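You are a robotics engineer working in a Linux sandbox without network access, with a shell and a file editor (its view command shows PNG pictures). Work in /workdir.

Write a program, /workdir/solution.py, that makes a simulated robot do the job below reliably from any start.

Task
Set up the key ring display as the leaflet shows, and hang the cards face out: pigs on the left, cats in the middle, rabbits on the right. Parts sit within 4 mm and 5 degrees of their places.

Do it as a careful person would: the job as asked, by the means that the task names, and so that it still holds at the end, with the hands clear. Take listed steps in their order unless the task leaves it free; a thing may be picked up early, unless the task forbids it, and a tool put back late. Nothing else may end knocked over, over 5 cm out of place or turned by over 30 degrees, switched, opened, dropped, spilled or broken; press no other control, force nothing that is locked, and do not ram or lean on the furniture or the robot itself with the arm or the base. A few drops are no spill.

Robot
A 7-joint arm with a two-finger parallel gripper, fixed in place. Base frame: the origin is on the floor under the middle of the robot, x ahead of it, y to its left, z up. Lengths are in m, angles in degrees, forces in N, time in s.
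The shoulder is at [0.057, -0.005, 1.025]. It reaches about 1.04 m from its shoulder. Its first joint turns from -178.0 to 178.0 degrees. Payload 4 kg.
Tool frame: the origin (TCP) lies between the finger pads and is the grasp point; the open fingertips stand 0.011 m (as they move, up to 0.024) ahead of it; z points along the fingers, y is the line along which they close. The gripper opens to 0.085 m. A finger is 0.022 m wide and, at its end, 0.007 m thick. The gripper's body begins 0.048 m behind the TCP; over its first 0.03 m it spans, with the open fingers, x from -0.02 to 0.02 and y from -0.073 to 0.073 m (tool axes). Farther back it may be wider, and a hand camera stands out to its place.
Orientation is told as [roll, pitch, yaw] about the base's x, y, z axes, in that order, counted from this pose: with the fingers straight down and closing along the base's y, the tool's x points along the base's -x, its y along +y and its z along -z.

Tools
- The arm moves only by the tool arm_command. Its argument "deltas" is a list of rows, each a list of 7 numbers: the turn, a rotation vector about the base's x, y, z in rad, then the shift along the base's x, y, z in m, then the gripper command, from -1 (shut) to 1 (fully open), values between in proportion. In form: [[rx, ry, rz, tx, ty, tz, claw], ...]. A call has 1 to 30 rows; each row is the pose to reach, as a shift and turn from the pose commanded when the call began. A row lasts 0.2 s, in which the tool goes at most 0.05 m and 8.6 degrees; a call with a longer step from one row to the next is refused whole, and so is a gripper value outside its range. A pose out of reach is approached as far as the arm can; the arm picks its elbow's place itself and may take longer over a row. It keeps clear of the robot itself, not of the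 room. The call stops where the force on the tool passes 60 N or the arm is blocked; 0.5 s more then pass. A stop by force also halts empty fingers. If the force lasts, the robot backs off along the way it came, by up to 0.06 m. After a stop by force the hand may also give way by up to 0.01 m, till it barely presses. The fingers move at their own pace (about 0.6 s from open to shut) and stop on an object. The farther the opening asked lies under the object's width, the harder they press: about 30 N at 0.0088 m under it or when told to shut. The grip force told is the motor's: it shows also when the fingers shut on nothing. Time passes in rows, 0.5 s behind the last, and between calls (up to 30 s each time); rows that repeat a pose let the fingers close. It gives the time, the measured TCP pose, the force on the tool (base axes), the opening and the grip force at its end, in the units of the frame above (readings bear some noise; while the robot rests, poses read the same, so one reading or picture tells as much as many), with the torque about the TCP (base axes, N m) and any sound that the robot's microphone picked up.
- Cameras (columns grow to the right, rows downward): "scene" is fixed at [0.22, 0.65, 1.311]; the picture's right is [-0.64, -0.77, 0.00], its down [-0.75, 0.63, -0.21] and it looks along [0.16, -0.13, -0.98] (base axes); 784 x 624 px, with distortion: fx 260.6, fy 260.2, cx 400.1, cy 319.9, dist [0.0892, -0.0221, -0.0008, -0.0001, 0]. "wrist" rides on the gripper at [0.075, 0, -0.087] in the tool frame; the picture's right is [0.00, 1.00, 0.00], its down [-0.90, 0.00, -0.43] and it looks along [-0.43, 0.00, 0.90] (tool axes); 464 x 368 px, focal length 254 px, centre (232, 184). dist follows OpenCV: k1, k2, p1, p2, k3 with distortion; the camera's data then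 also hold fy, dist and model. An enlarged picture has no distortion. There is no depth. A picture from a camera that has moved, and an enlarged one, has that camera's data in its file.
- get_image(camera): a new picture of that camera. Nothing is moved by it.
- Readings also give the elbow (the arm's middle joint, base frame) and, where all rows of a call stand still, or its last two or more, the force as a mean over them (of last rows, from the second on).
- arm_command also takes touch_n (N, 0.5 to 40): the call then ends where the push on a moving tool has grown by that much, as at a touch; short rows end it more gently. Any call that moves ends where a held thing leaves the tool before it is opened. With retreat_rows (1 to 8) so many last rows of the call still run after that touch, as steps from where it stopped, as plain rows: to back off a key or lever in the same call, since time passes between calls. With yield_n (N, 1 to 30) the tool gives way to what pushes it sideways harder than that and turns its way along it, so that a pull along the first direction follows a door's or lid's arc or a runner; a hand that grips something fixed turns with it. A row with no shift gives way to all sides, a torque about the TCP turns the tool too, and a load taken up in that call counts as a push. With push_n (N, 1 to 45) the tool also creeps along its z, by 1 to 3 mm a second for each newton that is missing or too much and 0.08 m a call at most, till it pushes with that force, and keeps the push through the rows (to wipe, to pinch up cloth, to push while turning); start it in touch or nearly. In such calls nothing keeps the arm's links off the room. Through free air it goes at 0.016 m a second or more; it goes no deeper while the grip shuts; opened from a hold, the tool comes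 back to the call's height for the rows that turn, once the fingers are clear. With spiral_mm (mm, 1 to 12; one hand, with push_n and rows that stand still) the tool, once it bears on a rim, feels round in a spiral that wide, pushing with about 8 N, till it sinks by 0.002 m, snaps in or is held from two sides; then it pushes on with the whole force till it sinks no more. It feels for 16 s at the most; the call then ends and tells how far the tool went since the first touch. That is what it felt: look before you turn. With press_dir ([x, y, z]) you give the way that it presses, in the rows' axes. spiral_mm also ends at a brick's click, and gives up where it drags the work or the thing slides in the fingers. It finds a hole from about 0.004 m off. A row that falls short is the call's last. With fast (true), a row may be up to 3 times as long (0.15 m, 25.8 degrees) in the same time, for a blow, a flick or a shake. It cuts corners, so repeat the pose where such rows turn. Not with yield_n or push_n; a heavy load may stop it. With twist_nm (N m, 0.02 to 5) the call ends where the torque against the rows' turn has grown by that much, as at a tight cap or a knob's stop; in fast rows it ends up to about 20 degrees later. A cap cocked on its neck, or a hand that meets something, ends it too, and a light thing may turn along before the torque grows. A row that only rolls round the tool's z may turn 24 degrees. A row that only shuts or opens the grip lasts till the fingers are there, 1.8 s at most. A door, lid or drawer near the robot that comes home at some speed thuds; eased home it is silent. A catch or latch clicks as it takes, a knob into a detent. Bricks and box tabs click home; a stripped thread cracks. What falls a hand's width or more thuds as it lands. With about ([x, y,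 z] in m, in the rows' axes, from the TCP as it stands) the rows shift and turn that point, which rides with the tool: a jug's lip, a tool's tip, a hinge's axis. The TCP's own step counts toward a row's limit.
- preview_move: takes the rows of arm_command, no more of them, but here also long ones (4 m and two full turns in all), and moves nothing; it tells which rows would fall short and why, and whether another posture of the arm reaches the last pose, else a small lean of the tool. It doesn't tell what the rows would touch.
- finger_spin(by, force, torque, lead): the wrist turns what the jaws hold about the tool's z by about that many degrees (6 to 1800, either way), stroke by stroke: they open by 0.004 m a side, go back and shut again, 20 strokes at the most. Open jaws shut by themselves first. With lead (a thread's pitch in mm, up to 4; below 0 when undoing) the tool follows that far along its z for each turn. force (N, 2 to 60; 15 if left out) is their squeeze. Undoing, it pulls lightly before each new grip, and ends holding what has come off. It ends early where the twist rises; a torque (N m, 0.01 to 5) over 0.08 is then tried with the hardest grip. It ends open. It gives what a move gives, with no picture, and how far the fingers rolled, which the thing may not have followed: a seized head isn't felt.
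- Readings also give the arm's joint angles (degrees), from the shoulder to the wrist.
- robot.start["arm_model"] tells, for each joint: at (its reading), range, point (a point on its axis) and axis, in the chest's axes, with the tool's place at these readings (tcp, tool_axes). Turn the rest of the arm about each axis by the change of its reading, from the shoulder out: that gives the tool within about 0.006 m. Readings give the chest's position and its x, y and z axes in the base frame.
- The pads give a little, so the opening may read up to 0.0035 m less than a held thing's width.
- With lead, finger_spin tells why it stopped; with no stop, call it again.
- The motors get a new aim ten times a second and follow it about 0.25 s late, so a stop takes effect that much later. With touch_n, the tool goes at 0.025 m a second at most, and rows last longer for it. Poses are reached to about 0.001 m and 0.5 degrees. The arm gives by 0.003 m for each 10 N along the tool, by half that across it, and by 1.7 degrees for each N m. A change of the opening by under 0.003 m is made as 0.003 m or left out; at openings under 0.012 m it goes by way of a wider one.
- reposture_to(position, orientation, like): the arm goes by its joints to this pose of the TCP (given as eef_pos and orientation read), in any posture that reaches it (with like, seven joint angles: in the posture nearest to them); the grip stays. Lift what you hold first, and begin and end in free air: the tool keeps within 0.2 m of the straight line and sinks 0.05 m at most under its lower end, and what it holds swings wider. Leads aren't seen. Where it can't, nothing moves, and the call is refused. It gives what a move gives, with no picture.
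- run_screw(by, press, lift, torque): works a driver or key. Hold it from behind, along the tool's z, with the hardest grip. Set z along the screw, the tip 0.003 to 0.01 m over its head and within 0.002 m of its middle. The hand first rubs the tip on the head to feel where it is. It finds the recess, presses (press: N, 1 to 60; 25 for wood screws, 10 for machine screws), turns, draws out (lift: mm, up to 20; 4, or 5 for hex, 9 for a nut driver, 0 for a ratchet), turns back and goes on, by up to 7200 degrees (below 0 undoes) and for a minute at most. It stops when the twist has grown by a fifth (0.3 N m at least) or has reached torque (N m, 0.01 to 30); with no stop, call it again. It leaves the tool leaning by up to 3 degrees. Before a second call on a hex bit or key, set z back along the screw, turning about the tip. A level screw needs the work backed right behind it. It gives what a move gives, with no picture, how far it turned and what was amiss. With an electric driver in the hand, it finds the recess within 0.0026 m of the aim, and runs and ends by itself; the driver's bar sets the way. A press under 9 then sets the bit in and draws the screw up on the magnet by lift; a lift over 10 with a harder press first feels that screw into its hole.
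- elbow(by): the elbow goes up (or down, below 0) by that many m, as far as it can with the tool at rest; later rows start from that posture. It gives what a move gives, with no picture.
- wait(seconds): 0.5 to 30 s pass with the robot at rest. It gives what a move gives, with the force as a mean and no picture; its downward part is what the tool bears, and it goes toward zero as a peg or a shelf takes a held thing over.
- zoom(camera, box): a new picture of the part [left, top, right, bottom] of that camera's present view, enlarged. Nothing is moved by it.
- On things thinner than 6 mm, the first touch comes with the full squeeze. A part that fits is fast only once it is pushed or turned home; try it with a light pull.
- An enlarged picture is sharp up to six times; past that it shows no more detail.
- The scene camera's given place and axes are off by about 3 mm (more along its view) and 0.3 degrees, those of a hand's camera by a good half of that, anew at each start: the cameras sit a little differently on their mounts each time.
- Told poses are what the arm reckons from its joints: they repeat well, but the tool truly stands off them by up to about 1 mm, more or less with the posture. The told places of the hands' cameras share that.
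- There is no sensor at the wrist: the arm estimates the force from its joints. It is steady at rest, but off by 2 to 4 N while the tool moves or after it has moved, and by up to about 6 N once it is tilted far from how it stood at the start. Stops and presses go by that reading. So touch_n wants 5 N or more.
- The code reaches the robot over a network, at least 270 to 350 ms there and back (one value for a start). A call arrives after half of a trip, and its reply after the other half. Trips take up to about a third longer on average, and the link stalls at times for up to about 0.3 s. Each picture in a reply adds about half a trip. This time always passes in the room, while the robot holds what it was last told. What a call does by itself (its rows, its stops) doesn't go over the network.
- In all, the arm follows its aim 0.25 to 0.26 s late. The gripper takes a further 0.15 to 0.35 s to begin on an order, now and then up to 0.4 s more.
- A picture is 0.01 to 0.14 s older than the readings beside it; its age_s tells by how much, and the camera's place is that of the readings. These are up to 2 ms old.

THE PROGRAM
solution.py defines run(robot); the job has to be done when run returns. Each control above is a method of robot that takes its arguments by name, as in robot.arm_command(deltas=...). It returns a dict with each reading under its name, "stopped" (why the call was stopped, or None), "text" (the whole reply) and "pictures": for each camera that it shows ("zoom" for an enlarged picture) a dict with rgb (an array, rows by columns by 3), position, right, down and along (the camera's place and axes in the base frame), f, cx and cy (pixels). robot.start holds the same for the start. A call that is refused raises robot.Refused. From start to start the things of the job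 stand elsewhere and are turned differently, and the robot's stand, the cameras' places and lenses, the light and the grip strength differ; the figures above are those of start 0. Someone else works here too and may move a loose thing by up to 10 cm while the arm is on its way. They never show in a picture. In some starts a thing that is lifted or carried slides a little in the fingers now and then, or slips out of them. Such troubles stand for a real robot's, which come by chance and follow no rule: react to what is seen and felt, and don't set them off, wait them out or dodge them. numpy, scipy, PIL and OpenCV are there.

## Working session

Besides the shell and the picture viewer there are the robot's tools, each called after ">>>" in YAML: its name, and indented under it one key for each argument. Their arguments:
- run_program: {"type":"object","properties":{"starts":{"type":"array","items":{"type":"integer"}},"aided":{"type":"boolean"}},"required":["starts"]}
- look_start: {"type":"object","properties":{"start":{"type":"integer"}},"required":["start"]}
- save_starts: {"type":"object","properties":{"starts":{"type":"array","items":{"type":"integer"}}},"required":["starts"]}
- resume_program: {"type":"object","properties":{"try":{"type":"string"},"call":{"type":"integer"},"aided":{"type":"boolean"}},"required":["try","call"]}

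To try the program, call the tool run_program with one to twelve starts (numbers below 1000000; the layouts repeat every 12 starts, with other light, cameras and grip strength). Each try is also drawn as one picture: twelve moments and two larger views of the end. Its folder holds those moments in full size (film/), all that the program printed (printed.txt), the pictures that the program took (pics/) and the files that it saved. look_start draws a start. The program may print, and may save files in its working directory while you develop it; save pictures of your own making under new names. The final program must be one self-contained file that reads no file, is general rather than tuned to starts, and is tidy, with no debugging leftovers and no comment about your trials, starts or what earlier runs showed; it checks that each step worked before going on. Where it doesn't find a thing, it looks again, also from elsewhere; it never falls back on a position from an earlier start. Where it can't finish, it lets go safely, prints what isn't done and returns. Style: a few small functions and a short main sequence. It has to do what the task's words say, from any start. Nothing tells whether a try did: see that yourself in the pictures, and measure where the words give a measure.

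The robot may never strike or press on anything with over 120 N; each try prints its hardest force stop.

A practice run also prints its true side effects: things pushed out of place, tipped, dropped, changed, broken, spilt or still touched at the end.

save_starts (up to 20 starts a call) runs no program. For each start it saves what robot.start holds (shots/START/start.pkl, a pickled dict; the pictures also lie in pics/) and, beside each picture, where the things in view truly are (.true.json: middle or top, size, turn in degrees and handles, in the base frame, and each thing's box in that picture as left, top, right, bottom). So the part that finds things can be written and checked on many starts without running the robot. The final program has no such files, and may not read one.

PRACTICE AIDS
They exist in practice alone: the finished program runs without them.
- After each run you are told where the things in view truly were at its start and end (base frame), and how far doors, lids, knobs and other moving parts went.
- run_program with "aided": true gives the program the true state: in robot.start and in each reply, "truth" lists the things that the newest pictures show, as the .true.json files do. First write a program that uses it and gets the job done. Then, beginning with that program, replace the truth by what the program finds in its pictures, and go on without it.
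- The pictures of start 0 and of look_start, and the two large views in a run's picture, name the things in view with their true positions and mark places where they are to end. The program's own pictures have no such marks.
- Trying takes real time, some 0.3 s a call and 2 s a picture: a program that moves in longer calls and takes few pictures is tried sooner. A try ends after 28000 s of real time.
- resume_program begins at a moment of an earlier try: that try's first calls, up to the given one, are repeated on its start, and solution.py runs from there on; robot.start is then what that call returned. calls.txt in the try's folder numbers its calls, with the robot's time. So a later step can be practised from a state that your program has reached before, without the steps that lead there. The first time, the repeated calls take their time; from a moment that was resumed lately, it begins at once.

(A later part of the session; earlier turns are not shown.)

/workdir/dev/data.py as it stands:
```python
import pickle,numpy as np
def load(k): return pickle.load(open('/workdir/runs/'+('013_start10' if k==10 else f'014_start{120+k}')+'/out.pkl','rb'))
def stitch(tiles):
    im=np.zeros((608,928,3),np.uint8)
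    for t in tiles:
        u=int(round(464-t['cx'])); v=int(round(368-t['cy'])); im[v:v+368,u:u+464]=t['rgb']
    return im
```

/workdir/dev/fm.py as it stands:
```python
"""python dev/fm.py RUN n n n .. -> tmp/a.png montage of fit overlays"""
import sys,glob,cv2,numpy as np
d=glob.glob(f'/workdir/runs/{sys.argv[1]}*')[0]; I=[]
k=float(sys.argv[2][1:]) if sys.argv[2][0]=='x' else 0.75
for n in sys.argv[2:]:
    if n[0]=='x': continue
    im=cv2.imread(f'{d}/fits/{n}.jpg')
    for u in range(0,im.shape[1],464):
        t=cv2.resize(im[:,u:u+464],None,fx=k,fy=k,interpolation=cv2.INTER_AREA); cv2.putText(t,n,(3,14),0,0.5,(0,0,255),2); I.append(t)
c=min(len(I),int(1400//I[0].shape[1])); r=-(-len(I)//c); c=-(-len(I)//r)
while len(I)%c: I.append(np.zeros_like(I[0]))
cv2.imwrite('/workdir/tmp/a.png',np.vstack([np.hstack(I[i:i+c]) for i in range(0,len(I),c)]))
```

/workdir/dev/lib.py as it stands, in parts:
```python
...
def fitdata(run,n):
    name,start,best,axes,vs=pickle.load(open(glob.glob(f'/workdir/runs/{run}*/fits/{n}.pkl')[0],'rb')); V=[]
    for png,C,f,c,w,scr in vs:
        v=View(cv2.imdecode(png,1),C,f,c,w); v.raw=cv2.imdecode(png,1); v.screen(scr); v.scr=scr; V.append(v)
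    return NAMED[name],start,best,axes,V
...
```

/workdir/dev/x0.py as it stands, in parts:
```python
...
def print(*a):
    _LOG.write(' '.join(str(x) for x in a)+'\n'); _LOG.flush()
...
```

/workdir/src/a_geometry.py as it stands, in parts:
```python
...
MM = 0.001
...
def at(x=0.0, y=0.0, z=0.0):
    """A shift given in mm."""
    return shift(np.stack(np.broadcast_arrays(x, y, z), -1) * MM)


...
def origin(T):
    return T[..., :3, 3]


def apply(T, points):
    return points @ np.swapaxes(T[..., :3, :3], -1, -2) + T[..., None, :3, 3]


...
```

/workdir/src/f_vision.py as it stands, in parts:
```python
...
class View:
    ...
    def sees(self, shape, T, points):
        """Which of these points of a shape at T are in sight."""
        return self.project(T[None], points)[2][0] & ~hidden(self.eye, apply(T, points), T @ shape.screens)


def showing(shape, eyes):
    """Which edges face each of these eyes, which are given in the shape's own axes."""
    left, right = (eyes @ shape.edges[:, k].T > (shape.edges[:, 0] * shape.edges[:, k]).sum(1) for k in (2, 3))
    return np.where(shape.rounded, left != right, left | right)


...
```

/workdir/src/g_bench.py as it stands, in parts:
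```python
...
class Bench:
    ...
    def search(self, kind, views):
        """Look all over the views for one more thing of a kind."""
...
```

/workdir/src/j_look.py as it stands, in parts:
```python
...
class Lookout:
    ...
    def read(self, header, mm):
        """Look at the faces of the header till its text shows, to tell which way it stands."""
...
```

View /workdir/runs/054_start22/film.png

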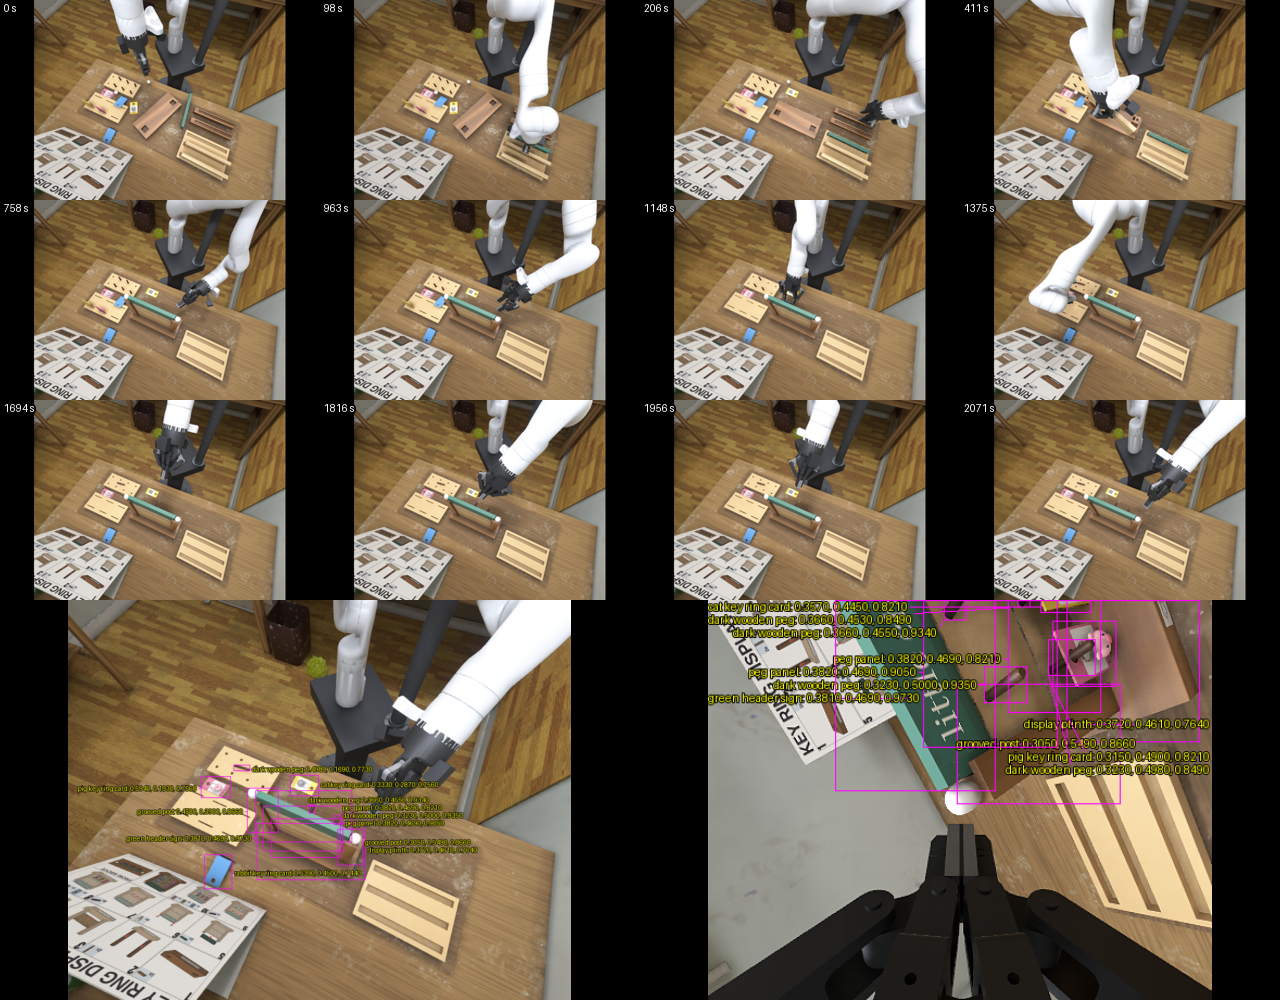

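```bash
cd /workdir; cat src/f_vision.py
```

```text
# ---------------------------------------------------------------- seeing

# Ranges of hue (degrees), saturation and lightness, on log scales in which the bench top is the reference,
# and for thin things how much darker they are than what lies beside them.
ANY = (-999, 999)
COLOURS = {
    "pink": [(-18, 45), (0.17, 2), ANY], "yellow": [(-110, -68), (0.42, 3), (-1.2, 2)],
    "blue": [(115, 170), (0.17, 2), ANY], "green": [(-185, -135), (0.15, 2), ANY],
    "white": [ANY, (-1, 0.15), (-0.25, 2)], "grey": [ANY, (-1, 0.24), (-1.2, 2)], "dark": [ANY, ANY, (-5, -0.45)],
    "red wood": [(-50.5, -25), (0.17, 0.7), ANY], "dark wood": [(-62, 0), (0.15, 2), (-5, -0.2), (0.17, 9)],
    "pale wood": [(-100, -56), (0.14, 0.55), (-0.6, 2)], "bright wood": [(-100, -56), (0.14, 0.45), (0.24, 2)]}
SOFTNESS = (3, 0.04, 0.1, 0.1)
WHITE_FROM_BENCH = np.array([-0.19, 0.28, 0], np.float32)


def tones(rgb):
    """Red and blue against green, and lightness, on log scales."""
    logs = np.log(cv2.GaussianBlur(np.float32(rgb), (0, 0), 0.8) + 6)
    return cv2.transform(logs, np.float32([[1, -1, 0], [0, -1, 1], [0.5, 0.5, 0]]))


class View:
    """A picture without distortion, its camera, what is known to stand in it, and maps of its edges and colours."""

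    def __init__(self, rgb, camera, f, centre, white, hand=NO_BOXES):
        self.rgb, self.camera, self.f, self.centre = cv2.GaussianBlur(np.float32(rgb), (0, 0), 0.7), camera, f, centre
        self.eye, self.size = origin(camera), np.array(rgb.shape[1::-1])
        red, blue, light = cv2.split(tones(rgb) - white)
        darker = cv2.morphologyEx(light, cv2.MORPH_BLACKHAT, np.ones((int(0.04 * f) * 2 + 1,) * 2))
        self.features, self.maps = (np.degrees(np.arctan2(blue, red)), np.hypot(red, blue), light, darker), {}
        self.depth = np.pad(np.full(self.size[::-1] - 8, np.inf, np.float32), 4)
        self.screen(hand, afresh=False)
        self.past_hand = self.depth.copy()

    def pixels(self, points):
        local = (points - self.eye) @ self.camera[:3, :3]
        return local[..., :2] / np.maximum(local[..., 2:], 0.02) * self.f + self.centre

    def rays(self, pixels):
        return np.append((pixels - self.centre) / self.f, np.ones((len(pixels), 1)), 1) @ self.camera[:3, :3].T

    def screen(self, boxes, afresh=True):
        """Take what lies behind these boxes as out of sight."""
        if afresh:
            self.depth = self.past_hand.copy()
        for body, corners in zip(boxes, self.pixels(apply(boxes, CORNERS))):
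            (left, top), (right, bottom) = np.clip([corners.min(0), corners.max(0) + 1], 0, self.size).astype(int)
            part = self.depth[top:bottom, left:right]
            rays = self.rays(np.mgrid[top:bottom, left:right][::-1].reshape(2, -1).T)
            np.minimum(part, entering(self.eye, rays, body[None]).reshape(part.shape) + 2 * MM, part)

    def spend(self, colour, boxes):
        """Take this colour within the outlines of these boxes as accounted for."""
        spent = np.zeros(self.depth.shape, np.uint8)
        for corners in self.pixels(apply(boxes, CORNERS)):
            cv2.fillConvexPoly(spent, cv2.convexHull(np.int32(corners.round())), 1)
        self.map(colour)[cv2.dilate(spent, np.ones((5, 5))) > 0] = -0.2
        self.maps = {key: found for key, found in self.maps.items() if key[0] != colour or not key[1]}

    def edge_map(self):
        """Edge strength from 0 to 1, as a complex number at twice the angle across the edge."""
        light = cv2.blur(self.rgb.mean(2), (7, 7))[..., None] + 40
        gx, gy = (cv2.Sobel(self.rgb, -1, *order, scale=0.125) / light for order in ((1, 0), (0, 1)))
        doubled = ((gx + 1j * gy) ** 2).sum(2)
        return doubled / (np.abs(doubled) + 0.05 ** 2)

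    def colour_map(self, colour):
        """From 1, where the colour is, down to -0.6."""
        inside = [np.minimum(feature - low, high - feature) / soft
                  for feature, (low, high), soft in zip(self.features, COLOURS[colour], SOFTNESS)]
        return np.clip(np.min(inside, 0), -0.6, 1)

    def map(self, name, blur=0):
        if (name, blur) not in self.maps and blur:
            sharp = self.map(name)
            planes = sharp.view(np.float32).reshape(*sharp.shape, -1)
            self.maps[name, blur] = cv2.GaussianBlur(planes, (0, 0), blur).view(sharp.dtype).reshape(sharp.shape)
        elif (name, blur) not in self.maps:
            self.maps[name, blur] = self.edge_map() if name == "edges" else self.colour_map(name)
        return self.maps[name, blur]

    def project(self, poses, points):
        """For the same points at many poses: pixels as complex numbers, their indices, and which are in sight."""
        cameras = np.float32((inv(self.camera) @ poses)[:, :3].transpose(1, 0, 2).reshape(-1, 4))
        x, y, z = (cameras @ np.float32(np.append(points, np.ones((len(points), 1)), 1).T)).reshape(3, len(poses), -1)
        scale = np.float32(self.f) / np.maximum(z, 0.02)
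        u, v = x * scale + np.float32(self.centre[0]), y * scale + np.float32(self.centre[1])
        column, row = (np.clip(w + 0.5, 0, int(size) - 1).astype(np.intp) for w, size in zip((u, v), self.size))
        index = row * self.size[0] + column
        return u + 1j * v, index, (z > 0) & (z < self.depth.take(index))

    def sees(self, shape, T, points):
        """Which of these points of a shape at T are in sight."""
        return self.project(T[None], points)[2][0] & ~hidden(self.eye, apply(T, points), T @ shape.screens)


def showing(shape, eyes):
    """Which edges face each of these eyes, which are given in the shape's own axes."""
    left, right = (eyes @ shape.edges[:, k].T > (shape.edges[:, 0] * shape.edges[:, k]).sum(1) for k in (2, 3))
    return np.where(shape.rounded, left != right, left | right)


def match(shape, poses, views, vague):
    """How well colours and edges of the shape agree with the views at each pose, for poses vague by so many m."""
    score = np.zeros(len(poses))
    area, radius = norm(shape.spots[:, 1], axis=1).sum(), norm(shape.edges[:, 0], axis=1).max()
    outline = norm(shape.edges[:, 1], axis=1) @ np.where(shape.rounded, 0.12, 1)
    for view in views:
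        local = apply(inv(view.camera), origin(poses))
        bounds = np.stack([-view.centre, view.size - view.centre]) / view.f * local[:, None, 2:]
        near = (np.abs(local[:, :2] - bounds.mean(1)) < np.ptp(bounds, axis=1) / 2 + 1.3 * radius).all(1)
        if not near.any():
            continue
        T = poses[near]
        eyes = ((view.eye - origin(T))[:, None] @ T[:, :3, :3])[:, 0]
        distance = norm(eyes, axis=1)
        blur = 2 ** int(np.clip(np.round(np.log2(vague * view.f / np.median(distance))), 0, 4))
        _, index, seen = view.project(T, shape.spots[:, 0])
        seen = seen * np.maximum(eyes @ shape.spots[:, 1].T - (shape.spots[:, 0] * shape.spots[:, 1]).sum(1), 0)
        for colour in sorted(set(shape.colours)):
            these = shape.colours == colour
            found = (view.map(colour.lstrip("-"), blur // 2).take(index[:, these]) * seen[:, these]).sum(1)
            score[near] += found / distance / area * (-3 if colour[0] == "-" else 3)
        shown = showing(shape, eyes)
        rows = np.flatnonzero(shown.any(0))
        middles, index, seen = view.project(T, shape.edges[rows, 0])
        along = view.project(T, shape.edges[rows, 0] + shape.edges[rows, 1] / 10)[0] - middles
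        found = -(view.map("edges", blur).take(index) * along.conj() ** 2).real / (np.abs(along) + 1e-6)
        score[near] += (found * (seen & shown[:, rows])).sum(1) * distance / view.f * 25 * blur ** 0.6 / outline
    return score


def climb(shape, starts, views, spread, axes=np.eye(3), rounds=8, crowd=56):
    """From each start, the best matching pose within about spread (a step), by the cross-entropy method."""
    best, root = np.zeros((len(starts), 1, 6)), np.tile(np.eye(6), (len(starts), 1, 1))
    middle = best
    for vague in np.geomspace(max(spread[3:].max() / 2, 0.7 * MM), 0.5 * MM, rounds):
        steps = np.concatenate([best, middle + rng.normal(size=(len(starts), crowd, 6)) @ root], 1)
        poses = nudged(starts[:, None], steps * spread, axes)
        score = match(shape, poses.reshape(-1, 4, 4), views, vague).reshape(len(starts), -1) - 0.004 * (steps ** 2).sum(2)
        elite = np.take_along_axis(steps, np.argsort(-score)[:, :crowd // 7, None], 1)
        away, best, middle = elite - middle, elite[:, :1], elite.mean(1, keepdims=True)
        scatter = 0.75 * np.swapaxes(away, 1, 2) @ away / away.shape[1] + 0.2 * np.swapaxes(root, 1, 2) @ root
        root = np.swapaxes(np.linalg.cholesky(scatter), 1, 2)
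    return nudged(starts, best[:, 0] * spread, axes), score.max(1)


def edge_misses(shape, T, view, reach):
    """For the edges in sight: middles, directions across them in the picture, how far off the picture's nearest
    edge within reach (m) is, in pixels and in reaches, how strong that edge is, and their lengths in pixels."""
    shown = showing(shape, apply(inv(T), view.eye[None]))[0] & view.sees(shape, T, shape.edges[:, 0])
    middles, extents = apply(T, shape.edges[shown, 0]), shape.edges[shown, 1] @ T[:3, :3].T
    pixels = view.pixels(middles)
    along = (view.pixels(middles + extents / 10) - pixels) * 10
    across, reach = unit(along[:, ::-1] * [1, -1]), max(reach * view.f / norm(view.eye - origin(T)), 1.2)
    if not shown.any():
        return middles, across, *np.zeros((4, 0))
    offsets = np.arange(-np.ceil(1.5 * reach) - 1, np.ceil(1.5 * reach) + 1.1, 0.5)
    grid = np.float32(pixels[:, None] + across[:, None] * offsets[:, None])
    profile = sum(cv2.remap(view.rgb, grid + np.float32(k * unit(along)[:, None]), None, cv2.INTER_LINEAR,
                            borderMode=cv2.BORDER_REPLICATE) for k in (-1.5, 0, 1.5)) / 3
    slope = norm(profile[:, 2:] - profile[:, :-2], axis=2)
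    strength = 1 - 1 / (1 + (slope / (profile[:, 1:-1].mean(2) + 40) / 0.03) ** 2)
    before, here, after = slope[:, :-2], slope[:, 1:-1], slope[:, 2:]
    peaks = (here >= before) * (here > after) * strength[:, 1:-1]
    pick = np.arange(len(peaks)), (peaks * here ** 0.5 * np.exp(-(offsets[2:-2] / reach) ** 2)).argmax(1)
    fine = 0.25 * (after - before)[pick] / np.maximum((2 * here - before - after)[pick], 1e-6)
    off = offsets[2:-2][pick[1]] + np.clip(fine, -0.5, 0.5)
    return middles, across, off, off / reach, peaks[pick], norm(along, axis=1)


def refine(shape, T, prior, views, spread, axes=np.eye(3)):
    """T moved onto the edges in the views, and held near prior as far as spread says. Each 10 mm of edge is
    trusted to half a pixel and 0.12 mm."""
    for reach in np.array([1.5, 1, 0.7, 0.5, 0.4, 0.4]) * MM:
        from_prior = (step_between(prior, T).reshape(2, 3) @ axes).ravel()
        rows, misses = [np.diag(1 / spread)], [-from_prior / spread]
        for view in views:
            middles, across, off, share, strength, length = edge_misses(shape, T, view, reach)
            moved = apply(nudged(T, np.eye(6) * 1e-5, axes) @ inv(T), middles)
            slopes = ((view.pixels(moved) - view.pixels(middles)) * across).sum(2).T / 1e-5
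            per_mm = view.f * MM / norm(middles - view.eye, axis=1)
            weight = np.sqrt(strength * length / per_mm / 10 / (1 + (share / 0.4) ** 2)) / np.hypot(0.5, 0.12 * per_mm)
            rows.append(slopes * weight[:, None])
            misses.append(off * weight)
        T = nudged(T, np.linalg.lstsq(np.concatenate(rows), np.concatenate(misses), rcond=None)[0], axes)
    return T


def agreement(kind, T, views):
    """The shares of the edges and of the colour in sight that the views bear out, and how much is in sight."""
    shape, edges, colours = kind.shape, np.array([0, 1e-6]), np.array([0, 1e-10])
    middles, areas = np.swapaxes(shape.spots[shape.colours == kind.colour], 0, 1)
    for view in views:
        _, _, _, share, strength, length = edge_misses(shape, T, view, 0.6 * MM)
        edges += length @ (strength * np.exp(-share ** 2)), length.sum()
        seen = np.maximum((unit(apply(inv(T), view.eye[None]) - middles) * areas).sum(1), 0) * view.sees(shape, T, middles)
        colours += seen @ (view.map(kind.colour).take(view.project(T[None], middles)[1][0]) > 0), seen.sum()
    return np.array([edges[0] / edges[1], colours[0] / colours[1], colours[1] / (norm(areas, axis=1).sum() + 1e-8)])


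def darkness(view, poses, outline, outward):
    """For each pose: how much darker the view is just within an outline (in mm) than just outside it."""
    inside, outside = (view.features[2].take(view.project(poses, (outline + s * outward) * MM)[1]) for s in (-0.7, 0.7))
    return np.minimum(outside - inside, 0.6).mean(1)


def leeway(tilt, yaw, across, up):
    """A spread: degrees about the level axes and the upright one, mm along them."""
    return np.concatenate([np.radians([tilt, tilt, yaw]), np.array([across, across, up]) * MM])


def slack(kind, mm):
    """The spread within which no corner of a thing on the bench moves by much more than so many mm."""
    angle = np.degrees(mm * MM / norm(kind.shape.edges[:, 0], axis=1).max())
    return leeway(angle, 1.5 * angle, mm, mm / 2)


def best_fit(kind, starts, views, spread, axes=np.eye(3)):
    """The pose near one of the starts that matches the views best, and how far they bear it out."""
    starts = np.reshape(starts, (-1, 4, 4))
    found, score = climb(kind.shape, starts, views, spread, axes)
    found = np.array([refine(kind.shape, found[k], starts[k], views, spread, axes) for k in np.argsort(-score)[:4]])
    best = found[match(kind.shape, found, views, 0.5 * MM).argmax()]
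    shares = agreement(kind, best, views)
    FITLOG(kind, starts[0], best, views, shares, (shares > kind.least).all(), axes)
    return best, shares


def slid(kind, T, views):
    """T, or a pose along the length of a long thing that matches clearly better: its long edges fit there as well."""
    sizes = norm(kind.shape.boxes[0, :3, :3], axis=0)
    if sizes.max() < 0.1:
        return T
    slides = np.arange(-50, 51) * 2 * MM
    poses = T @ shift(slides[:, None] * np.eye(3)[sizes.argmax()])
    scores = match(kind.shape, poses, views, MM)
    return T if scores.max() < 1.03 * scores[np.abs(slides) < 5 * MM].max() else poses[scores.argmax()]


def fit(kind, starts, views, spread):
    """The best fit, or None if the views don't show such a thing there."""
    best, shares = best_fit(kind, starts, views, spread)
    if (better := slid(kind, best, views) if kind.lies else best) is not best:
        best, shares = best_fit(kind, better, views, spread)
    return best if (shares > kind.least).all() else None


def track(thing, kind, views, spreads, axes=np.eye(3), enough=0.78):
    """Set a thing's pose by these views: within the first spread, unless a wider one matches clearly better.
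    Gives how far its farthest corner has moved."""
    before, fits = thing.corners, []
    for count, spread in zip((4, 5, 8), spreads):
        starts = nudged(thing.pose, rng.normal(size=(count, 6)) * (spread - spreads[0]) * 0.7, axes)
        found, (edges, colour, _) = best_fit(kind, starts, views, spread, axes)
        if edges > min(kind.least[0], 0.42) and colour > kind.least[1] - 0.38:
            fits.append((edges - 0.12 * (spread is not spreads[0]), found))
            if edges > enough:
                break
    if not fits:
        raise Trouble(f"the {kind.shape.name} is not where it was thought to be")
    thing.pose = max(fits, key=itemgetter(0))[1]
    return norm(thing.corners - before, axis=1).max()


def settled(kind, T):
    """T, set exactly upright or flat where a thing of this kind nearly is so."""
    axes = T[:3, 2:3].T if len(kind.same) > 1 else T[:3, :3].T
    up = max(np.concatenate([axes, -axes]), key=lambda axis: axis[2])
    return T if kind in CARDS or up[2] < 0.99 else nudged(T, np.append(np.cross(up, Z), np.zeros(3)))


def in_sight(thing, views):
    """The thing's kind without what is hidden of it, so that no fit gains by drawing it out of its place."""
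    shape = copy.copy(thing.kind.shape)
    edges, spots = (np.any([view.sees(shape, thing.pose, rows[:, 0]) for view in views], 0)
                    for rows in (shape.edges, shape.spots))
    if not edges.any():
        raise Trouble(f"the {shape.name} is hidden")
    shape.edges, shape.rounded = shape.edges[edges], shape.rounded[edges]
    if spots.any():
        shape.spots, shape.colours = shape.spots[spots], shape.colours[spots]
    return replace(thing.kind, shape=shape)


def refit(thing, views, mm):
    """Track a thing that stands or lies within about so many mm of where it was."""
    wide, thing.pose = slack(thing.kind, mm), settled(thing.kind, thing.pose)
    steady = thing.kind not in CARDS and np.abs(thing.pose[2, :3]).max() > 0.9999
    close = np.minimum(wide, leeway(0.3, 90, 99, 0.7) if steady else leeway(3, 90, 99, 99))
    return track(thing, in_sight(thing, views), views, [close, *(np.minimum(k * wide, leeway(6, 90, 99, 99)) for k in (2, 4))])
```

```bash
cd /workdir; awk '$1>=150 && $1<=203' runs/054_start19/log.txt | cut -c1-150; awk '$1>=163 && $1<=188' runs/054_start19/moves.txt | sed -e 's/  */ /g' | cut -c1-230
```

```text
150 312s fit#48 panel [0.87 0.84] [0.1 0 0] [0 0.2 0.1] ERR [-0.1 -0.7 -1.4]
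150 312s put step3 panel[0 56 71] x[1 0 0] z[0 0 1] 
153 316s fit#49 panel [0.91 0.16] [-0.2 0.1 0] [-0.1 -0.4 0.1] ERR [0.7 -0.2 -0.6]
154 317s fit#50 plinth [0.96 1] [-0.5 0.3 0.1] [0.6 -1.6 0.3] ERR [0.8 -0.4 -1.1]
159 322s fit#51 post [0.86 0.51] [-0.4 0 -0.1] [-0.4 -1 0] ERR [0.4 -0.9 -1.2]
163 327s fit#52 post [0.49 0] [0 0.1 0] [-0.7 -0.3 0] ERR [-0.2 0 -1.2]
163 327s fit#53 post [0.49 0] [-0.7 0.9 1.2] [-1.2 0.6 -0.1] ERR [-0.7 0.5 -1.3]
163 327s fit#54 post [0.67 0] [4.3 0.6 5.3] [3 -1.1 2.2] ERR [1.6 1.9 -0.2]
165 329s fit#55 panel [0.88 0.17] [0 0 0] [0.1 0 0.7] ERR [0.6 -0.9 -0.8]
169 340s arm_command 30 F [-1.2 1.2 -0.1] w15.1 STOP in row 24: the force on the tool cha 
170 343s arm_command 30 F [-1.5 0.5 0.7] w15.1 STOP in row 5: the force on the tool chan 
171 345s insert 0.0 -> False left 130.5 
173 350s fit#56 plinth [0.89 1] [0 0 -0.3] [-0.8 -0.7 -0.2] ERR [0.6 -0.8 -1.4]
177 356s fit#57 post [0.85 0.48] [-0.4 0 0.4] [0.4 -0.7 0.3] ERR [0.8 -0.7 -1.1]
181 360s fit#58 post [0.22 0] [0 0 0.2] [-0.9 -0.8 0] ERR [0.7 -2.7 -1.4]
181 361s fit#59 post [0.45 0] [0.2 -3.7 0.7] [-1.5 1.3 -0.5] ERR [0.7 -2.5 -1.8]
181 361s fit#60 post [0.45 0] [0.2 0 -0.8] [-4.9 -1.8 1] ERR [0 -3 -0.4]
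183 362s fit#61 panel [0.38 0.84] [0.1 0 0.2] [0 0.1 0] ERR [-5 -0.2 -22.5]
183 362s fit#62 panel [0.45 0.84] [0 -1.2 -0.3] [-1.1 0.3 -8] ERR [-8.9 0 -15.1]
183 363s fit#63 panel [0.75 0.84] [0 -33.9 0.3] [8.9 0 -21.5] ERR [-22 -0.3 -12.5]
185 366s arm_command 8 F [-0.1 -0.5 4.6] w15.1 
187 371s arm_command 30 F [-0.1 -1 2] w15.1 STOP in row 3: the force on the tool chan 
188 373s insert 1.3 -> False left 194.6 
190 377s fit#64 plinth [0.45 0] [0 0 0] [0 0.3 0] ERR [0.4 -0.6 -1.4]
190 377s fit#65 plinth [0.95 0] [-0.2 -0.3 -0.7] [1 0.3 0.5] ERR [3.6 -0.4 -0.1]
194 381s fit#66 post [0.86 0.21] [0 -0.3 1.3] [-2.9 -0.2 -0.3] ERR [0.9 0 -0.3]
199 386s fit#67 panel [0.75 0.54] [0 0 -0.3] [0.6 -0.2 -0.4] ERR [-25.5 -0.7 -2]
199 386s fit#68 panel [0.9 0.42] [0 -4.3 -0.2] [-8.6 -0.2 -4.4] ERR [-17.4 -0.6 -2.2]
201 389s arm_command 9 F [-0.9 -0.6 0.4] w15.1 STOP in row 9: the force on the tool chan 
202 391s arm_command 3 F [-0.9 0.3 -0.6] w15.1 STOP in row 3: the force on the tool chan 
202 391s insert -1.3 -> False left 194.0 
163 arm 3 dt2.0 [-46. 0.5 -22.3] [ 260.9 593.9 1101.4] [ 0.7 29.9 -44.1] q [ 57 38 0 49 -29 86 79] F [-0.4 -1.5 -1.4] w14.8 
164 arm 2 dt1.7 [ 3.5 -2.3 -30.5] [ 264.4 592. 1070.5] [ -0.4 30. -43. ] q [ 56 40 -1 52 -29 84 82] F [ 0. -0.3 -2. ] w14.8 
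166 arm 1 dt1.7 [-0.1 -0.4 -3.9] [ 263.7 590.8 1066.6] [ 0.1 30. -43.2] q [ 56 39 -1 54 -29 82 83] F [-0.7 1. -1.2] w14.8 
167 arm 8 dt2.4 [ 0.6 0.8 -12. ] [ 264.5 592.8 1054.7] [ -0.3 29.6 -43.4] q [ 56 40 -1 55 -29 81 83] F [-1.1 0.3 1. ] w14.8 
168 arm 4 dt1.6 [0. 0. 0.] [ 264.6 592.7 1054.2] [ -0.2 30. -43.3] q [ 56 40 -1 55 -29 81 83] F [-1.2 -0.2 0. ] w14.8 
169 arm 30 dt5.8 [ -0.3 -1.1 -88.9] [263.7 591.8 992.8] [ 0.3 27.7 -43.3] q [ 58 41 0 63 -29 72 87] F [-1.2 1.2 -0.1] w15.1 stopped in row 24: the force on the tool changed by as much as was asked; the commanded pose now lies on t
170 arm 30 dt1.8 [ 0.6 -0.2 -59.6] [264.7 592.4 993.9] [ 0.4 28. -43.2] q [ 58 41 0 63 -29 72 87] F [-1.5 0.5 0.7] w15.1 stopped in row 5: the force on the tool changed by as much as was asked; the commanded pose now lies on the r
171 arm 4 dt1.9 [0. 0. 0.] [264.4 592.4 993.9] [ 0.5 28. -43.1] q [ 58 41 0 63 -29 72 87] F [-1.4 0.5 1.4] w15.1 
172 arm 22 dt5.2 [ -0.1 -0.8 108.7] [ 264.9 591.5 1102.7] [ 0. 30.1 -43.4] q [ 56 39 -1 47 -29 88 79] F [-0.6 -0.1 -2.4] w15.1 
175 arm 3 dt3.0 [-48.4 -12.2 -43.4] [ 216.6 579.6 1058.6] [ 2. 23.5 -33. ] q [ 63 36 0 57 -23 82 86] F [ 0.7 1.2 -2.7] w15.1 
177 arm 3 dt2.1 [48.3 11.9 44.1] [ 264.7 591.2 1102.8] [ -0.2 30.1 -43.5] q [ 56 39 0 47 -29 88 79] F [ 0.7 -1.8 -1.8] w15.1 
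179 arm 2 dt2.3 [ 38.5 -13.1 26.5] [ 302.8 578.6 1129.8] [ -3.6 33.6 -40.7] q [ 50 48 -3 27 -33 104 79] F [-0.9 -0.4 -1.4] w15.1 
181 arm 2 dt1.7 [-37.9 12.9 -27.1] [ 265.9 591.2 1103. ] [ 0.1 30.1 -43.2] q [ 56 39 -1 47 -29 88 80] F [ 1. -1. -1.3] w15.1 
182 arm 2 dt1.6 [ -6. 1.4 -32.3] [ 258.9 592.5 1070.7] [ -0.4 29.9 -45.4] q [ 57 38 -1 55 -29 81 80] F [ 0.5 -0.1 -1.2] w15.1 
184 arm 5 dt2.6 [ 23.4 -22.4 -10.2] [ 282.9 570.4 1059.7] [ -0.1 53. -45.3] q [ 40 40 -10 70 -49 75 103] F [ 0. -0.3 -0.5] w15.1 
185 arm 8 dt2.4 [ -0.6 -0.3 -11.2] [ 281.7 569.2 1050.9] [ -0.2 51.8 -44.7] q [ 40 40 -9 71 -48 75 103] F [-0.1 -0.5 4.6] w15.1 
186 arm 4 dt2.1 [0. 0. 0.] [ 281.8 569.1 1050.8] [ -0.2 51.5 -44.7] q [ 40 40 -9 71 -48 75 103] F [ 0. -0.6 1. ] w15.1 
187 arm 30 dt1.5 [ 0.5 1. -88.8] [ 282.3 570.5 1052.5] [ -0.2 52.9 -45.4] q [ 40 40 -10 71 -49 74 104] F [-0.1 -1. 2. ] w15.1 stopped in row 3: the force on the tool changed by as much as was asked; the commanded pose now lies on 
188 arm 4 dt2.0 [0. 0. 0.] [ 282.9 570.1 1053.2] [ -0.4 53.1 -45.2] q [ 39 40 -10 71 -49 75 104] F [-1. -0.4 3.2] w15.1 
```

```bash
cd /workdir; python dev/fm.py 054_start19 x0.7 52 54 58 63
```

```text
(no output)
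```

View /workdir/tmp/a.png

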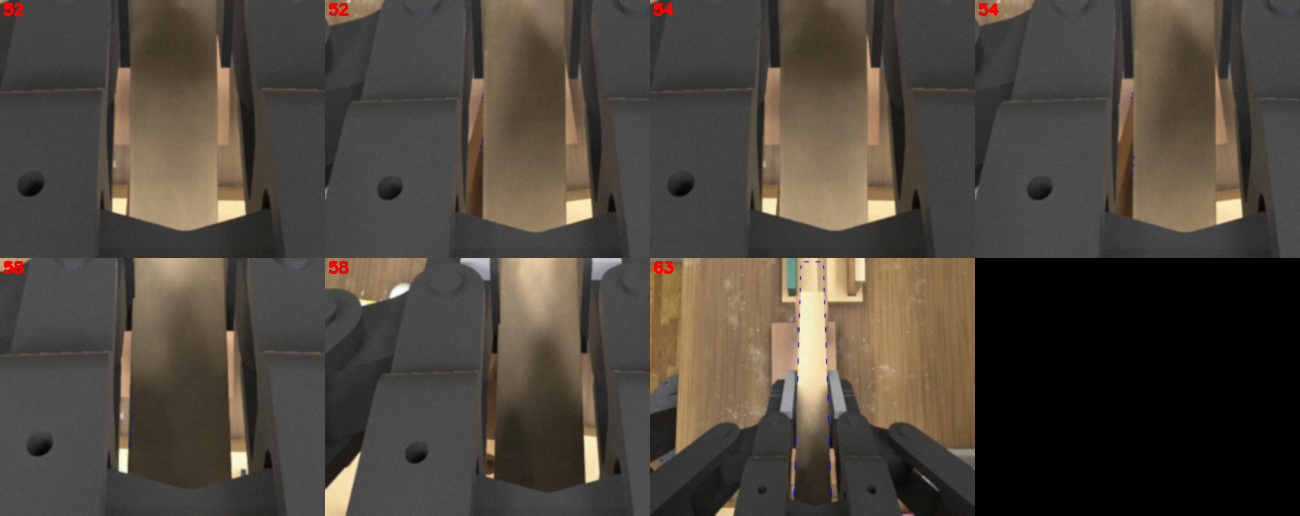

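```bash
cd /workdir; export OMP_NUM_THREADS=1 OPENBLAS_NUM_THREADS=1; cat > tmp/t.py <<'EOF'
exec(open('/workdir/dev/lib.py').read())
import re,os
for run in sorted(glob.glob('/workdir/runs/05[34]*')):
    r=os.path.basename(run); act=False; out=[]
    for l in open(run+'/log.txt'):
        if ' put step' in l: act=re.search(r'step[345] ',l)
        if 'insert' in l: act=False
        m=re.search(r'fit#(\d+) post \[(\S+) \S+\] (\[.*?\]) (\[.*?\])',l)
        if act and m:
            k,s,b,ax,V=fitdata(r+'/',int(m[1])); sh=k.shape
            L=0
            for v in V: L+=norm(sh.edges[showing(sh,apply(inv(s),v.eye[None]))[0]&v.sees(sh,s,sh.edges[:,0]),1],axis=1).sum()
            seen=np.any([v.sees(sh,s,sh.edges[:,0]) for v in V],0)
            top=(origin(b@at(z=111))-origin(s@at(z=111)))/MM
            out.append('%s/%d%%/%s/%.1f'%(int(L/MM),100*seen.mean(),m[2],norm(top[:2])))
    print(r,*out)
EOF
python tmp/t.py
```

```text
Traceback (most recent call last):
  File "/workdir/tmp/t.py", line 10, in <module>
    k,s,b,ax,V=fitdata(r+'/',int(m[1])); sh=k.shape
               ~~~~~~~^^^^^^^^^^^^^^^^^
  File "<string>", line 83, in fitdata
IndexError: list index out of range
```

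```bash
cd /workdir; export OMP_NUM_THREADS=1 OPENBLAS_NUM_THREADS=1; sed -i "s#fitdata(r+'/',#fitdata(r,#" tmp/t.py; sed -i "s#glob.glob(f'/workdir/runs/{run}\*/fits/{n}.pkl')\[0\]#sorted(glob.glob(f'/workdir/runs/{run}*/fits/{n}.pkl'))[0]#" dev/lib.py; python tmp/t.py; df -h /workdir | tail -1; du -sh runs
```

```text
053_start0 894/41%/0.68/0.5 421/18%/0.68/2.5 944/43%/0.65/3.3 1444/74%/0.84/0.9 759/37%/0.8/1.2 1187/59%/0.84/1.3 1140/51%/0.73/0.9 1048/48%/0.73/3.1 1140/51%/0.76/5.6 837/42%/0.88/0.4
053_start11 825/41%/0.79/0.5 1474/75%/0.83/0.7 1343/70%/0.76/0.6 1366/66%/0.74/2.6 1393/67%/0.71/4.0 1281/67%/0.79/0.6 1108/48%/0.7/2.6 1049/47%/0.67/2.1 950/42%/0.64/10.7 1127/53%/0.88/2.8
053_start2 1578/76%/0.82/0.3 132/6%/0.66/0.3 44/3%/0.66/2.4 118/5%/0.61/5.5 1308/68%/0.82/1.0 1179/59%/0.82/0.5 1284/57%/0.77/0.3 1131/49%/0.79/0.9 910/45%/0.85/0.5
053_start4 907/42%/0.85/0.4 1312/64%/0.8/0.4 1385/68%/0.78/1.3 1330/64%/0.79/2.1 148/7%/0.95/0.9 601/21%/0.72/0.5 580/22%/0.71/3.8 1049/45%/0.71/2.8 1101/48%/0.75/0.8 1121/48%/0.75/1.5 1316/56%/0.74/5.9
053_start5 1578/76%/0.85/0.9 119/5%/0.91/0.3 1158/57%/0.78/1.7 1178/57%/0.78/0.6 1223/57%/0.75/2.2 539/28%/0.92/1.6 1218/59%/0.77/0.5 1116/55%/0.76/3.9 1181/55%/0.77/4.6 870/44%/0.79/0.2 1343/70%/0.79/0.4 828/45%/0.69/0.9 866/46%/0.7/0.6 729/39%/0.69/2.9
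053_start7
054_start13
054_start15
054_start17 825/41%/0.83/0.5 145/5%/0.96/0.9 1411/70%/0.76/0.8 1357/66%/0.77/1.8 1397/66%/0.62/9.9 768/40%/0.72/0.7 737/37%/0.62/6.2 663/35%/0.59/1.8 1108/47%/0.73/1.6 1064/45%/0.75/2.0 933/42%/0.75/2.4 160/6%/0.68/5.0 109/4%/0.85/5.1
054_start18 1533/76%/0.82/1.0 853/41%/0.82/0.8 1131/57%/0.84/0.7 856/43%/0.76/0.7 799/40%/0.76/3.9 840/40%/0.77/6.9 1560/58%/0.7/0.3 1500/56%/0.7/3.0 1956/69%/0.69/2.0 73/2%/0.89/1.2
054_start19 1613/76%/0.86/0.5 62/3%/0.49/0.6 53/3%/0.49/2.1 27/1%/0.67/9.9 1349/62%/0.7/0.7 1238/57%/0.73/4.1 1590/70%/0.72/5.4 44/1%/0.69/0.3 180/8%/0.05/1.7 136/6%/0.99/6.3
054_start20 1596/76%/0.7/0.2 1613/76%/0.71/2.6 1029/46%/0.69/9.5 1519/76%/0.8/1.1 1376/68%/0.79/0.8 685/32%/0.63/1.4 614/30%/0.66/1.2 632/31%/0.42/27.0 1284/57%/0.73/0.1 1284/57%/0.74/2.0 1263/57%/0.77/2.5 439/19%/0.91/3.0
054_start22 1519/76%/0.78/1.1 27/1%/0.67/0.9 119/5%/0.63/0.4 130/6%/0.91/10.1 1455/70%/0.82/3.4 1313/69%/0.68/4.9 1235/64%/0.68/5.0 1228/62%/0.62/6.4 621/34%/0.77/1.2 438/23%/0.77/2.0 580/26%/0.43/6.5 948/43%/0.64/0.2 507/19%/0.67/1.5 507/19%/0.67/2.2
054_start33 1519/76%/0.83/0.6 1162/56%/0.74/1.1 1186/59%/0.73/1.5 1185/56%/0.74/8.2 981/49%/0.81/0.4 210/8%/0.52/1.0 186/6%/0.65/3.5 203/8%/0.63/3.3 1311/59%/0.77/0.4 1124/51%/0.76/2.9 524/20%/0.75/7.6 910/39%/0.85/0.7
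/dev/vda        252G  6.2G   75G   8% /
4.7G	runs
```

```bash
cd /workdir
grep -v "fit#" runs/054_start33/log.txt | cut -c1-190 | awk '$1>=600' | grep -v "push left" | head -42
```

```text
604 1091s insert 0.0 -> True left -0.6 
618 1106s PEGS [-8.2 86] 85 [-9.2 86] 85 [-8.8 86] 83
618 1106s carry_out step14 peg
618 1111s pick peg[208 -63 31] x[1 0 0] z[0 0 1] grip8@[1 0 16] z[0.7 0 -0.7] x[-0.7 0 -0.7] 
630 1127s grasp -> True w7.9 g33
632 1130s put step14 peg[-61 25 187] x[1 0 0] z[0 -1 0.2] 
653 1157s insert 0.0 -> True left 1.2 
663 1167s PEGS [-8.9 86] 85 [-9.2 86] 85 [-9.5 86] 84 [-8.9 171] 81
663 1167s carry_out step15 peg
663 1175s pick peg[263 -62 31] x[1 0 0] z[0 0 1] grip8@[1 0 16] z[0.5 0 -0.9] x[-0.9 0 -0.5] 
673 1188s grasp -> True w7.9 g32
675 1192s put step15 peg[1 24 187] x[1 0 0] z[0 -1 0.2] 
697 1231s insert 0.0 -> False left 3.4 
714 1255s insert 1.3 -> True left 1.8 
731 1275s reseat step10 peg
747 1300s PEGS [-10.3 85] 87 [-10.6 85] 86 [-8.8 86] 84 [-8.9 170] 82 [-8.5 170] 83
747 1300s carry_out step16 peg
747 1303s pick peg[318 -62 31] x[1 0 0] z[0 0 1] grip8@[1 0 16] z[0.7 0 -0.7] x[-0.7 0 -0.7] 
762 1322s grasp -> True w7.9 g33
764 1327s put step16 peg[62 23 187] x[1 0 0] z[0 -1 0.2] 
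772 1340s TROUBLE Trouble('the arm fell short of a pose') ['carry_out', 'bring', 'put', 'check_mouths', 'peek', 'go']
772 1340s park peg[51 -31 185] x[-0.5 -0.1 -0.9] z[-0.1 -1 0.2]
772 1350s put slot peg[318 -117 31] x[1 0 0] z[0 0 1] 
772 1356s REFUSED reposture_to it found no way there; nothing moved
786 1374s arm_command 8 F [-0.6 1.2 -1.3] w7.9 STOP in row 8: the force on the tool chan 
787 1376s arm_command 5 F [-0.8 5.2 -0.3] w7.9 STOP in row 4: the force on the tool chan 
787 1376s insert 0.0 -> False left 14.9 
796 1386s arm_command 8 F [-1.2 1 -0.9] w7.9 STOP in row 7: the force on the tool chan 
797 1388s arm_command 5 F [-0.2 0.7 0.5] w7.9 STOP in row 4: the force on the tool chan 
797 1388s insert 1.3 -> False left 14.7 
808 1400s arm_command 6 F [-1.2 1.7 0.3] w7.9 STOP in row 6: the force on the tool chan 
809 1402s arm_command 3 F [-1.1 1.9 0.6] w7.9 STOP in row 3: the force on the tool chan 
809 1402s insert -1.3 -> True left 0.5 
813 1407s PEGS [-11.7 84] 92 [-11.3 85] 89 [-9.5 86] 85 [-8.9 170] 83 [-8.5 170] 83
813 1407s look_over
877 1509s missing [] undone [16, 17, 18, 19]
878 1512s PEGS [-11.7 84] 92 [-11.3 85] 89 [-9.5 86] 85 [-8.9 170] 83 [-8.5 170] 83
878 1512s carry_out step16 peg
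878 1514s pick peg[318 -117 33] x[1 0 0] z[0 0 1] grip8@[1 0 16] z[0.7 0 -0.7] x[-0.7 0 -0.7] 
888 1525s grasp -> True w7.9 g32
890 1528s put step16 peg[64 23 188] x[1 0 0] z[0 -1 0.2] 
909 1554s insert 0.0 -> True left 0.8 
```

```bash
cd /workdir; awk '$1>=764 && $1<=780' runs/054_start33/moves.txt | sed -e 's/  */ /g' | cut -c1-200;  awk '$1>=675 && $1<=747' runs/054_start33/log.txt | grep -v "fit#.* plinth" | cut -c1-130; grep -v "fit#" runs/054_start33/log.txt | cut -c1-190 | awk '$1>=909' | head -16
```

```text
765 rep 0 dt5.4 [300.6 388.8 929.1] [ -36.8 -16.9 -163.1] q [ 32 30 -1 105 -47 60 9] F [ 0.5 2.3 -0.8] w7.9 
766 rep 0 dt4.0 [230.1 431.6 978.2] [ -33.4 27.6 -147. ] q [ 53 9 -1 129 -78 22 57] F [ 0.2 -0.6 0.1] w7.9 
767 rep 0 dt1.8 [255.9 451. 967.5] [ -33.3 26.7 -159.7] q [ 56 12 -4 128 -89 10 54] F [-0.6 -0.3 -1.2] w7.9 
771 arm 3 dt4.7 [-29.2 18.6 -32.8] [244.1 458.4 954.3] [ -33.4 29.4 -165. ] q [ 89 14 25 132 -138 10 93] F [ 0. 0. -2.1] w7.9 
772 arm 2 dt1.1 [-17.4 11.2 -19.6] [244. 458.4 954.3] [ -33.4 29.4 -165. ] q [ 88 14 25 132 -138 10 93] F [ 0. 0. -2.2] w7.9 
773 rep 0 dt13.6 [361.6 363.5 890.1] [ -3.2 32.4 -151. ] q [ 67 21 11 128 -100 -8 75] F [-0.7 0. -1.3] w7.9 
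774 rep 0 dt2.9 [502.6 304.8 896. ] [ 21.1 40.6 -136.3] q [ 54 28 8 125 -62 -23 55] F [-0.1 -0.2 -2.3] w7.9 
775 rep 0 dt3.6 [572.9 213.5 861.5] [-15.5 23.8 168.5] q [ 44 34 30 112 -63 19 27] F [-0.5 -1. -0.8] w7.9 
776 rep 0 dt3.2 [ 425.1 467.3 1004.7] [ -55.7 -3.9 -179.2] q [ 38 29 12 104 -81 56 27] F [-0.4 0.5 -0.4] w7.9 
777 rep 0 dt4.0 [404.3 228.7 867.3] [ 0.2 -44.7 164.8] q [ 17 52 0 76 -22 92 -25] F [-1.5 0. -1.8] w7.9 
780 arm 4 dt3.3 [-50.6 1.1 17.5] [353.5 229.5 884.7] [ 1.4 -31. 153.9] q [ 22 35 2 99 -24 71 -33] F [ 0.3 0.5 -2.3] w7.9 
675 1190s fit#228 peg [0.89 0.99] [0.1 -0.2 -0.2] [0.5 -0.2 0] ERR [-0.1 1.7 0.2]
675 1192s put step15 peg[1 24 187] x[1 0 0] z[0 -1 0.2] 
680 1201s fit#229 peg [0.85 0.79] [0.1 0 -0.2] [-0.9 -0.3 0] ERR [-1.1 -0.5 -0.1]
685 1207s fit#231 panel [0.74 0.99] [0.4 -0.8 -0.1] [0.6 0.5 0] ERR [0.4 0.6 -0.4]
685 1207s fit#232 panel [0.74 0.98] [-0.4 -1.3 0.5] [0.8 1.5 0.2] ERR [0.4 0.3 -0.1]
685 1208s fit#233 panel [0.74 0.98] [-2.4 -0.4 -1.3] [1.7 -2 0.8] ERR [0.5 0.3 -0.1]
687 1210s fit#234 peg [0.86 0.8] [0 0.1 0] [-0.4 -0.2 0] ERR [-0.5 -0.7 0]
692 1215s push left 9.2 yield 0.8
694 1219s push left 3.5 yield 1.5
696 1229s push left 3.4 yield 1.5
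697 1231s insert 0.0 -> False left 3.4 
703 1239s fit#243 panel [0.71 0.98] [0.3 -0.6 0.4] [0.3 0.1 0.1] ERR [-0.1 1.1 -0.3]
703 1239s fit#244 panel [0.71 0.99] [0.8 -0.9 1.7] [1.7 1.3 -0.3] ERR [-0.3 0.7 -0.2]
703 1240s fit#245 panel [0.72 0.98] [-0.6 -2 4.5] [0.7 -1.1 0.7] ERR [-0.4 0.7 -0.1]
705 1242s fit#246 peg [0.84 0.8] [0 0.3 0.1] [0.4 -0.3 0] ERR [-0.1 -0.2 -0.4]
710 1248s push left 7.9 yield 0.2
712 1251s push left 3.4 yield 0.2
714 1255s push left 1.8 yield 1.7
714 1255s insert 1.3 -> True left 1.8 
718 1260s fit#254 peg [0.55 -0.4] [-0.6 5 0] [1.1 0.1 -0.4] ERR [-0.1 1.1 -0.6]
722 1264s fit#256 peg [0.49 2] [3 -1.5 0] [-0.4 -0.8 2] ERR [-0.5 -1.4 0.9]
723 1265s fit#257 peg [0.6 1.8] [2.7 -2.5 -0.1] [-0.6 -0.7 1.8] ERR [0.4 -1.2 0.9]
728 1271s fit#259 peg [0.34 3.6] [5.4 -2 -0.1] [-0.6 -1.6 3.5] ERR [0.3 -3.5 -0.9]
731 1275s fit#261 peg [0.47 1.8] [2.7 -1.5 0] [-0.4 -0.7 1.8] ERR [0.5 -1.8 -0.3]
731 1275s reseat step10 peg
738 1288s fit#263 peg [0.44 1] [1.5 -1 0] [-0.2 -0.4 1] ERR [0.2 -0.2 0.1]
744 1296s push left -0.1 yield -0.3
747 1300s PEGS [-10.3 85] 87 [-10.6 85] 86 [-8.8 86] 84 [-8.9 170] 82 [-8.5 170] 83
747 1300s carry_out step16 peg
747 1303s pick peg[318 -62 31] x[1 0 0] z[0 0 1] grip8@[1 0 16] z[0.7 0 -0.7] x[-0.7 0 -0.7] 
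909 1554s push left 0.8 yield 0.1
909 1554s insert 0.0 -> True left 0.8 
927 1576s reseat step8 peg
937 1590s reseat step9 peg
947 1606s push left 4.0 yield 0.7
949 1610s push left 3.9 yield 3.7
951 1619s push left -0.3 yield 0.4
954 1624s PEGS [-7.8 86] 83 [-10.9 85] 87 [-8.2 170] 83 [-7.8 170] 83 [-8.1 170] 83
954 1624s carry_out step17 pink card
954 1628s pick pink card[316 210 4] x[-0.9 0.4 0] z[0.3 0.9 -0.2] grip46@[0 0 -20] z[0 -0.7 0.7] x[0 0.7 0.7] 
965 1642s grasp -> True w46.1 g16
967 1648s put rest pink card[-75 -130 36] x[0 1 0] z[-0.3 0 -1] 
973 1660s insert 0.0 -> True left 0.4 
975 1663s inspect pink card[-49 -130 0] x[0 1 0] z[-1 0 0] 
979 1670s pick pink card[-45 -130 4] x[0 1 0] z[-1 0 0] grip46@[0 -1 -8] z[0 0.9 -0.5] x[0 0.5 0.9] 
982 1675s pick pink card[-47 -130 2] x[0 1 0] z[-1 0 0] grip46@[0 -1 20] z[0 1 -0.3] x[0 0.3 1] 
```

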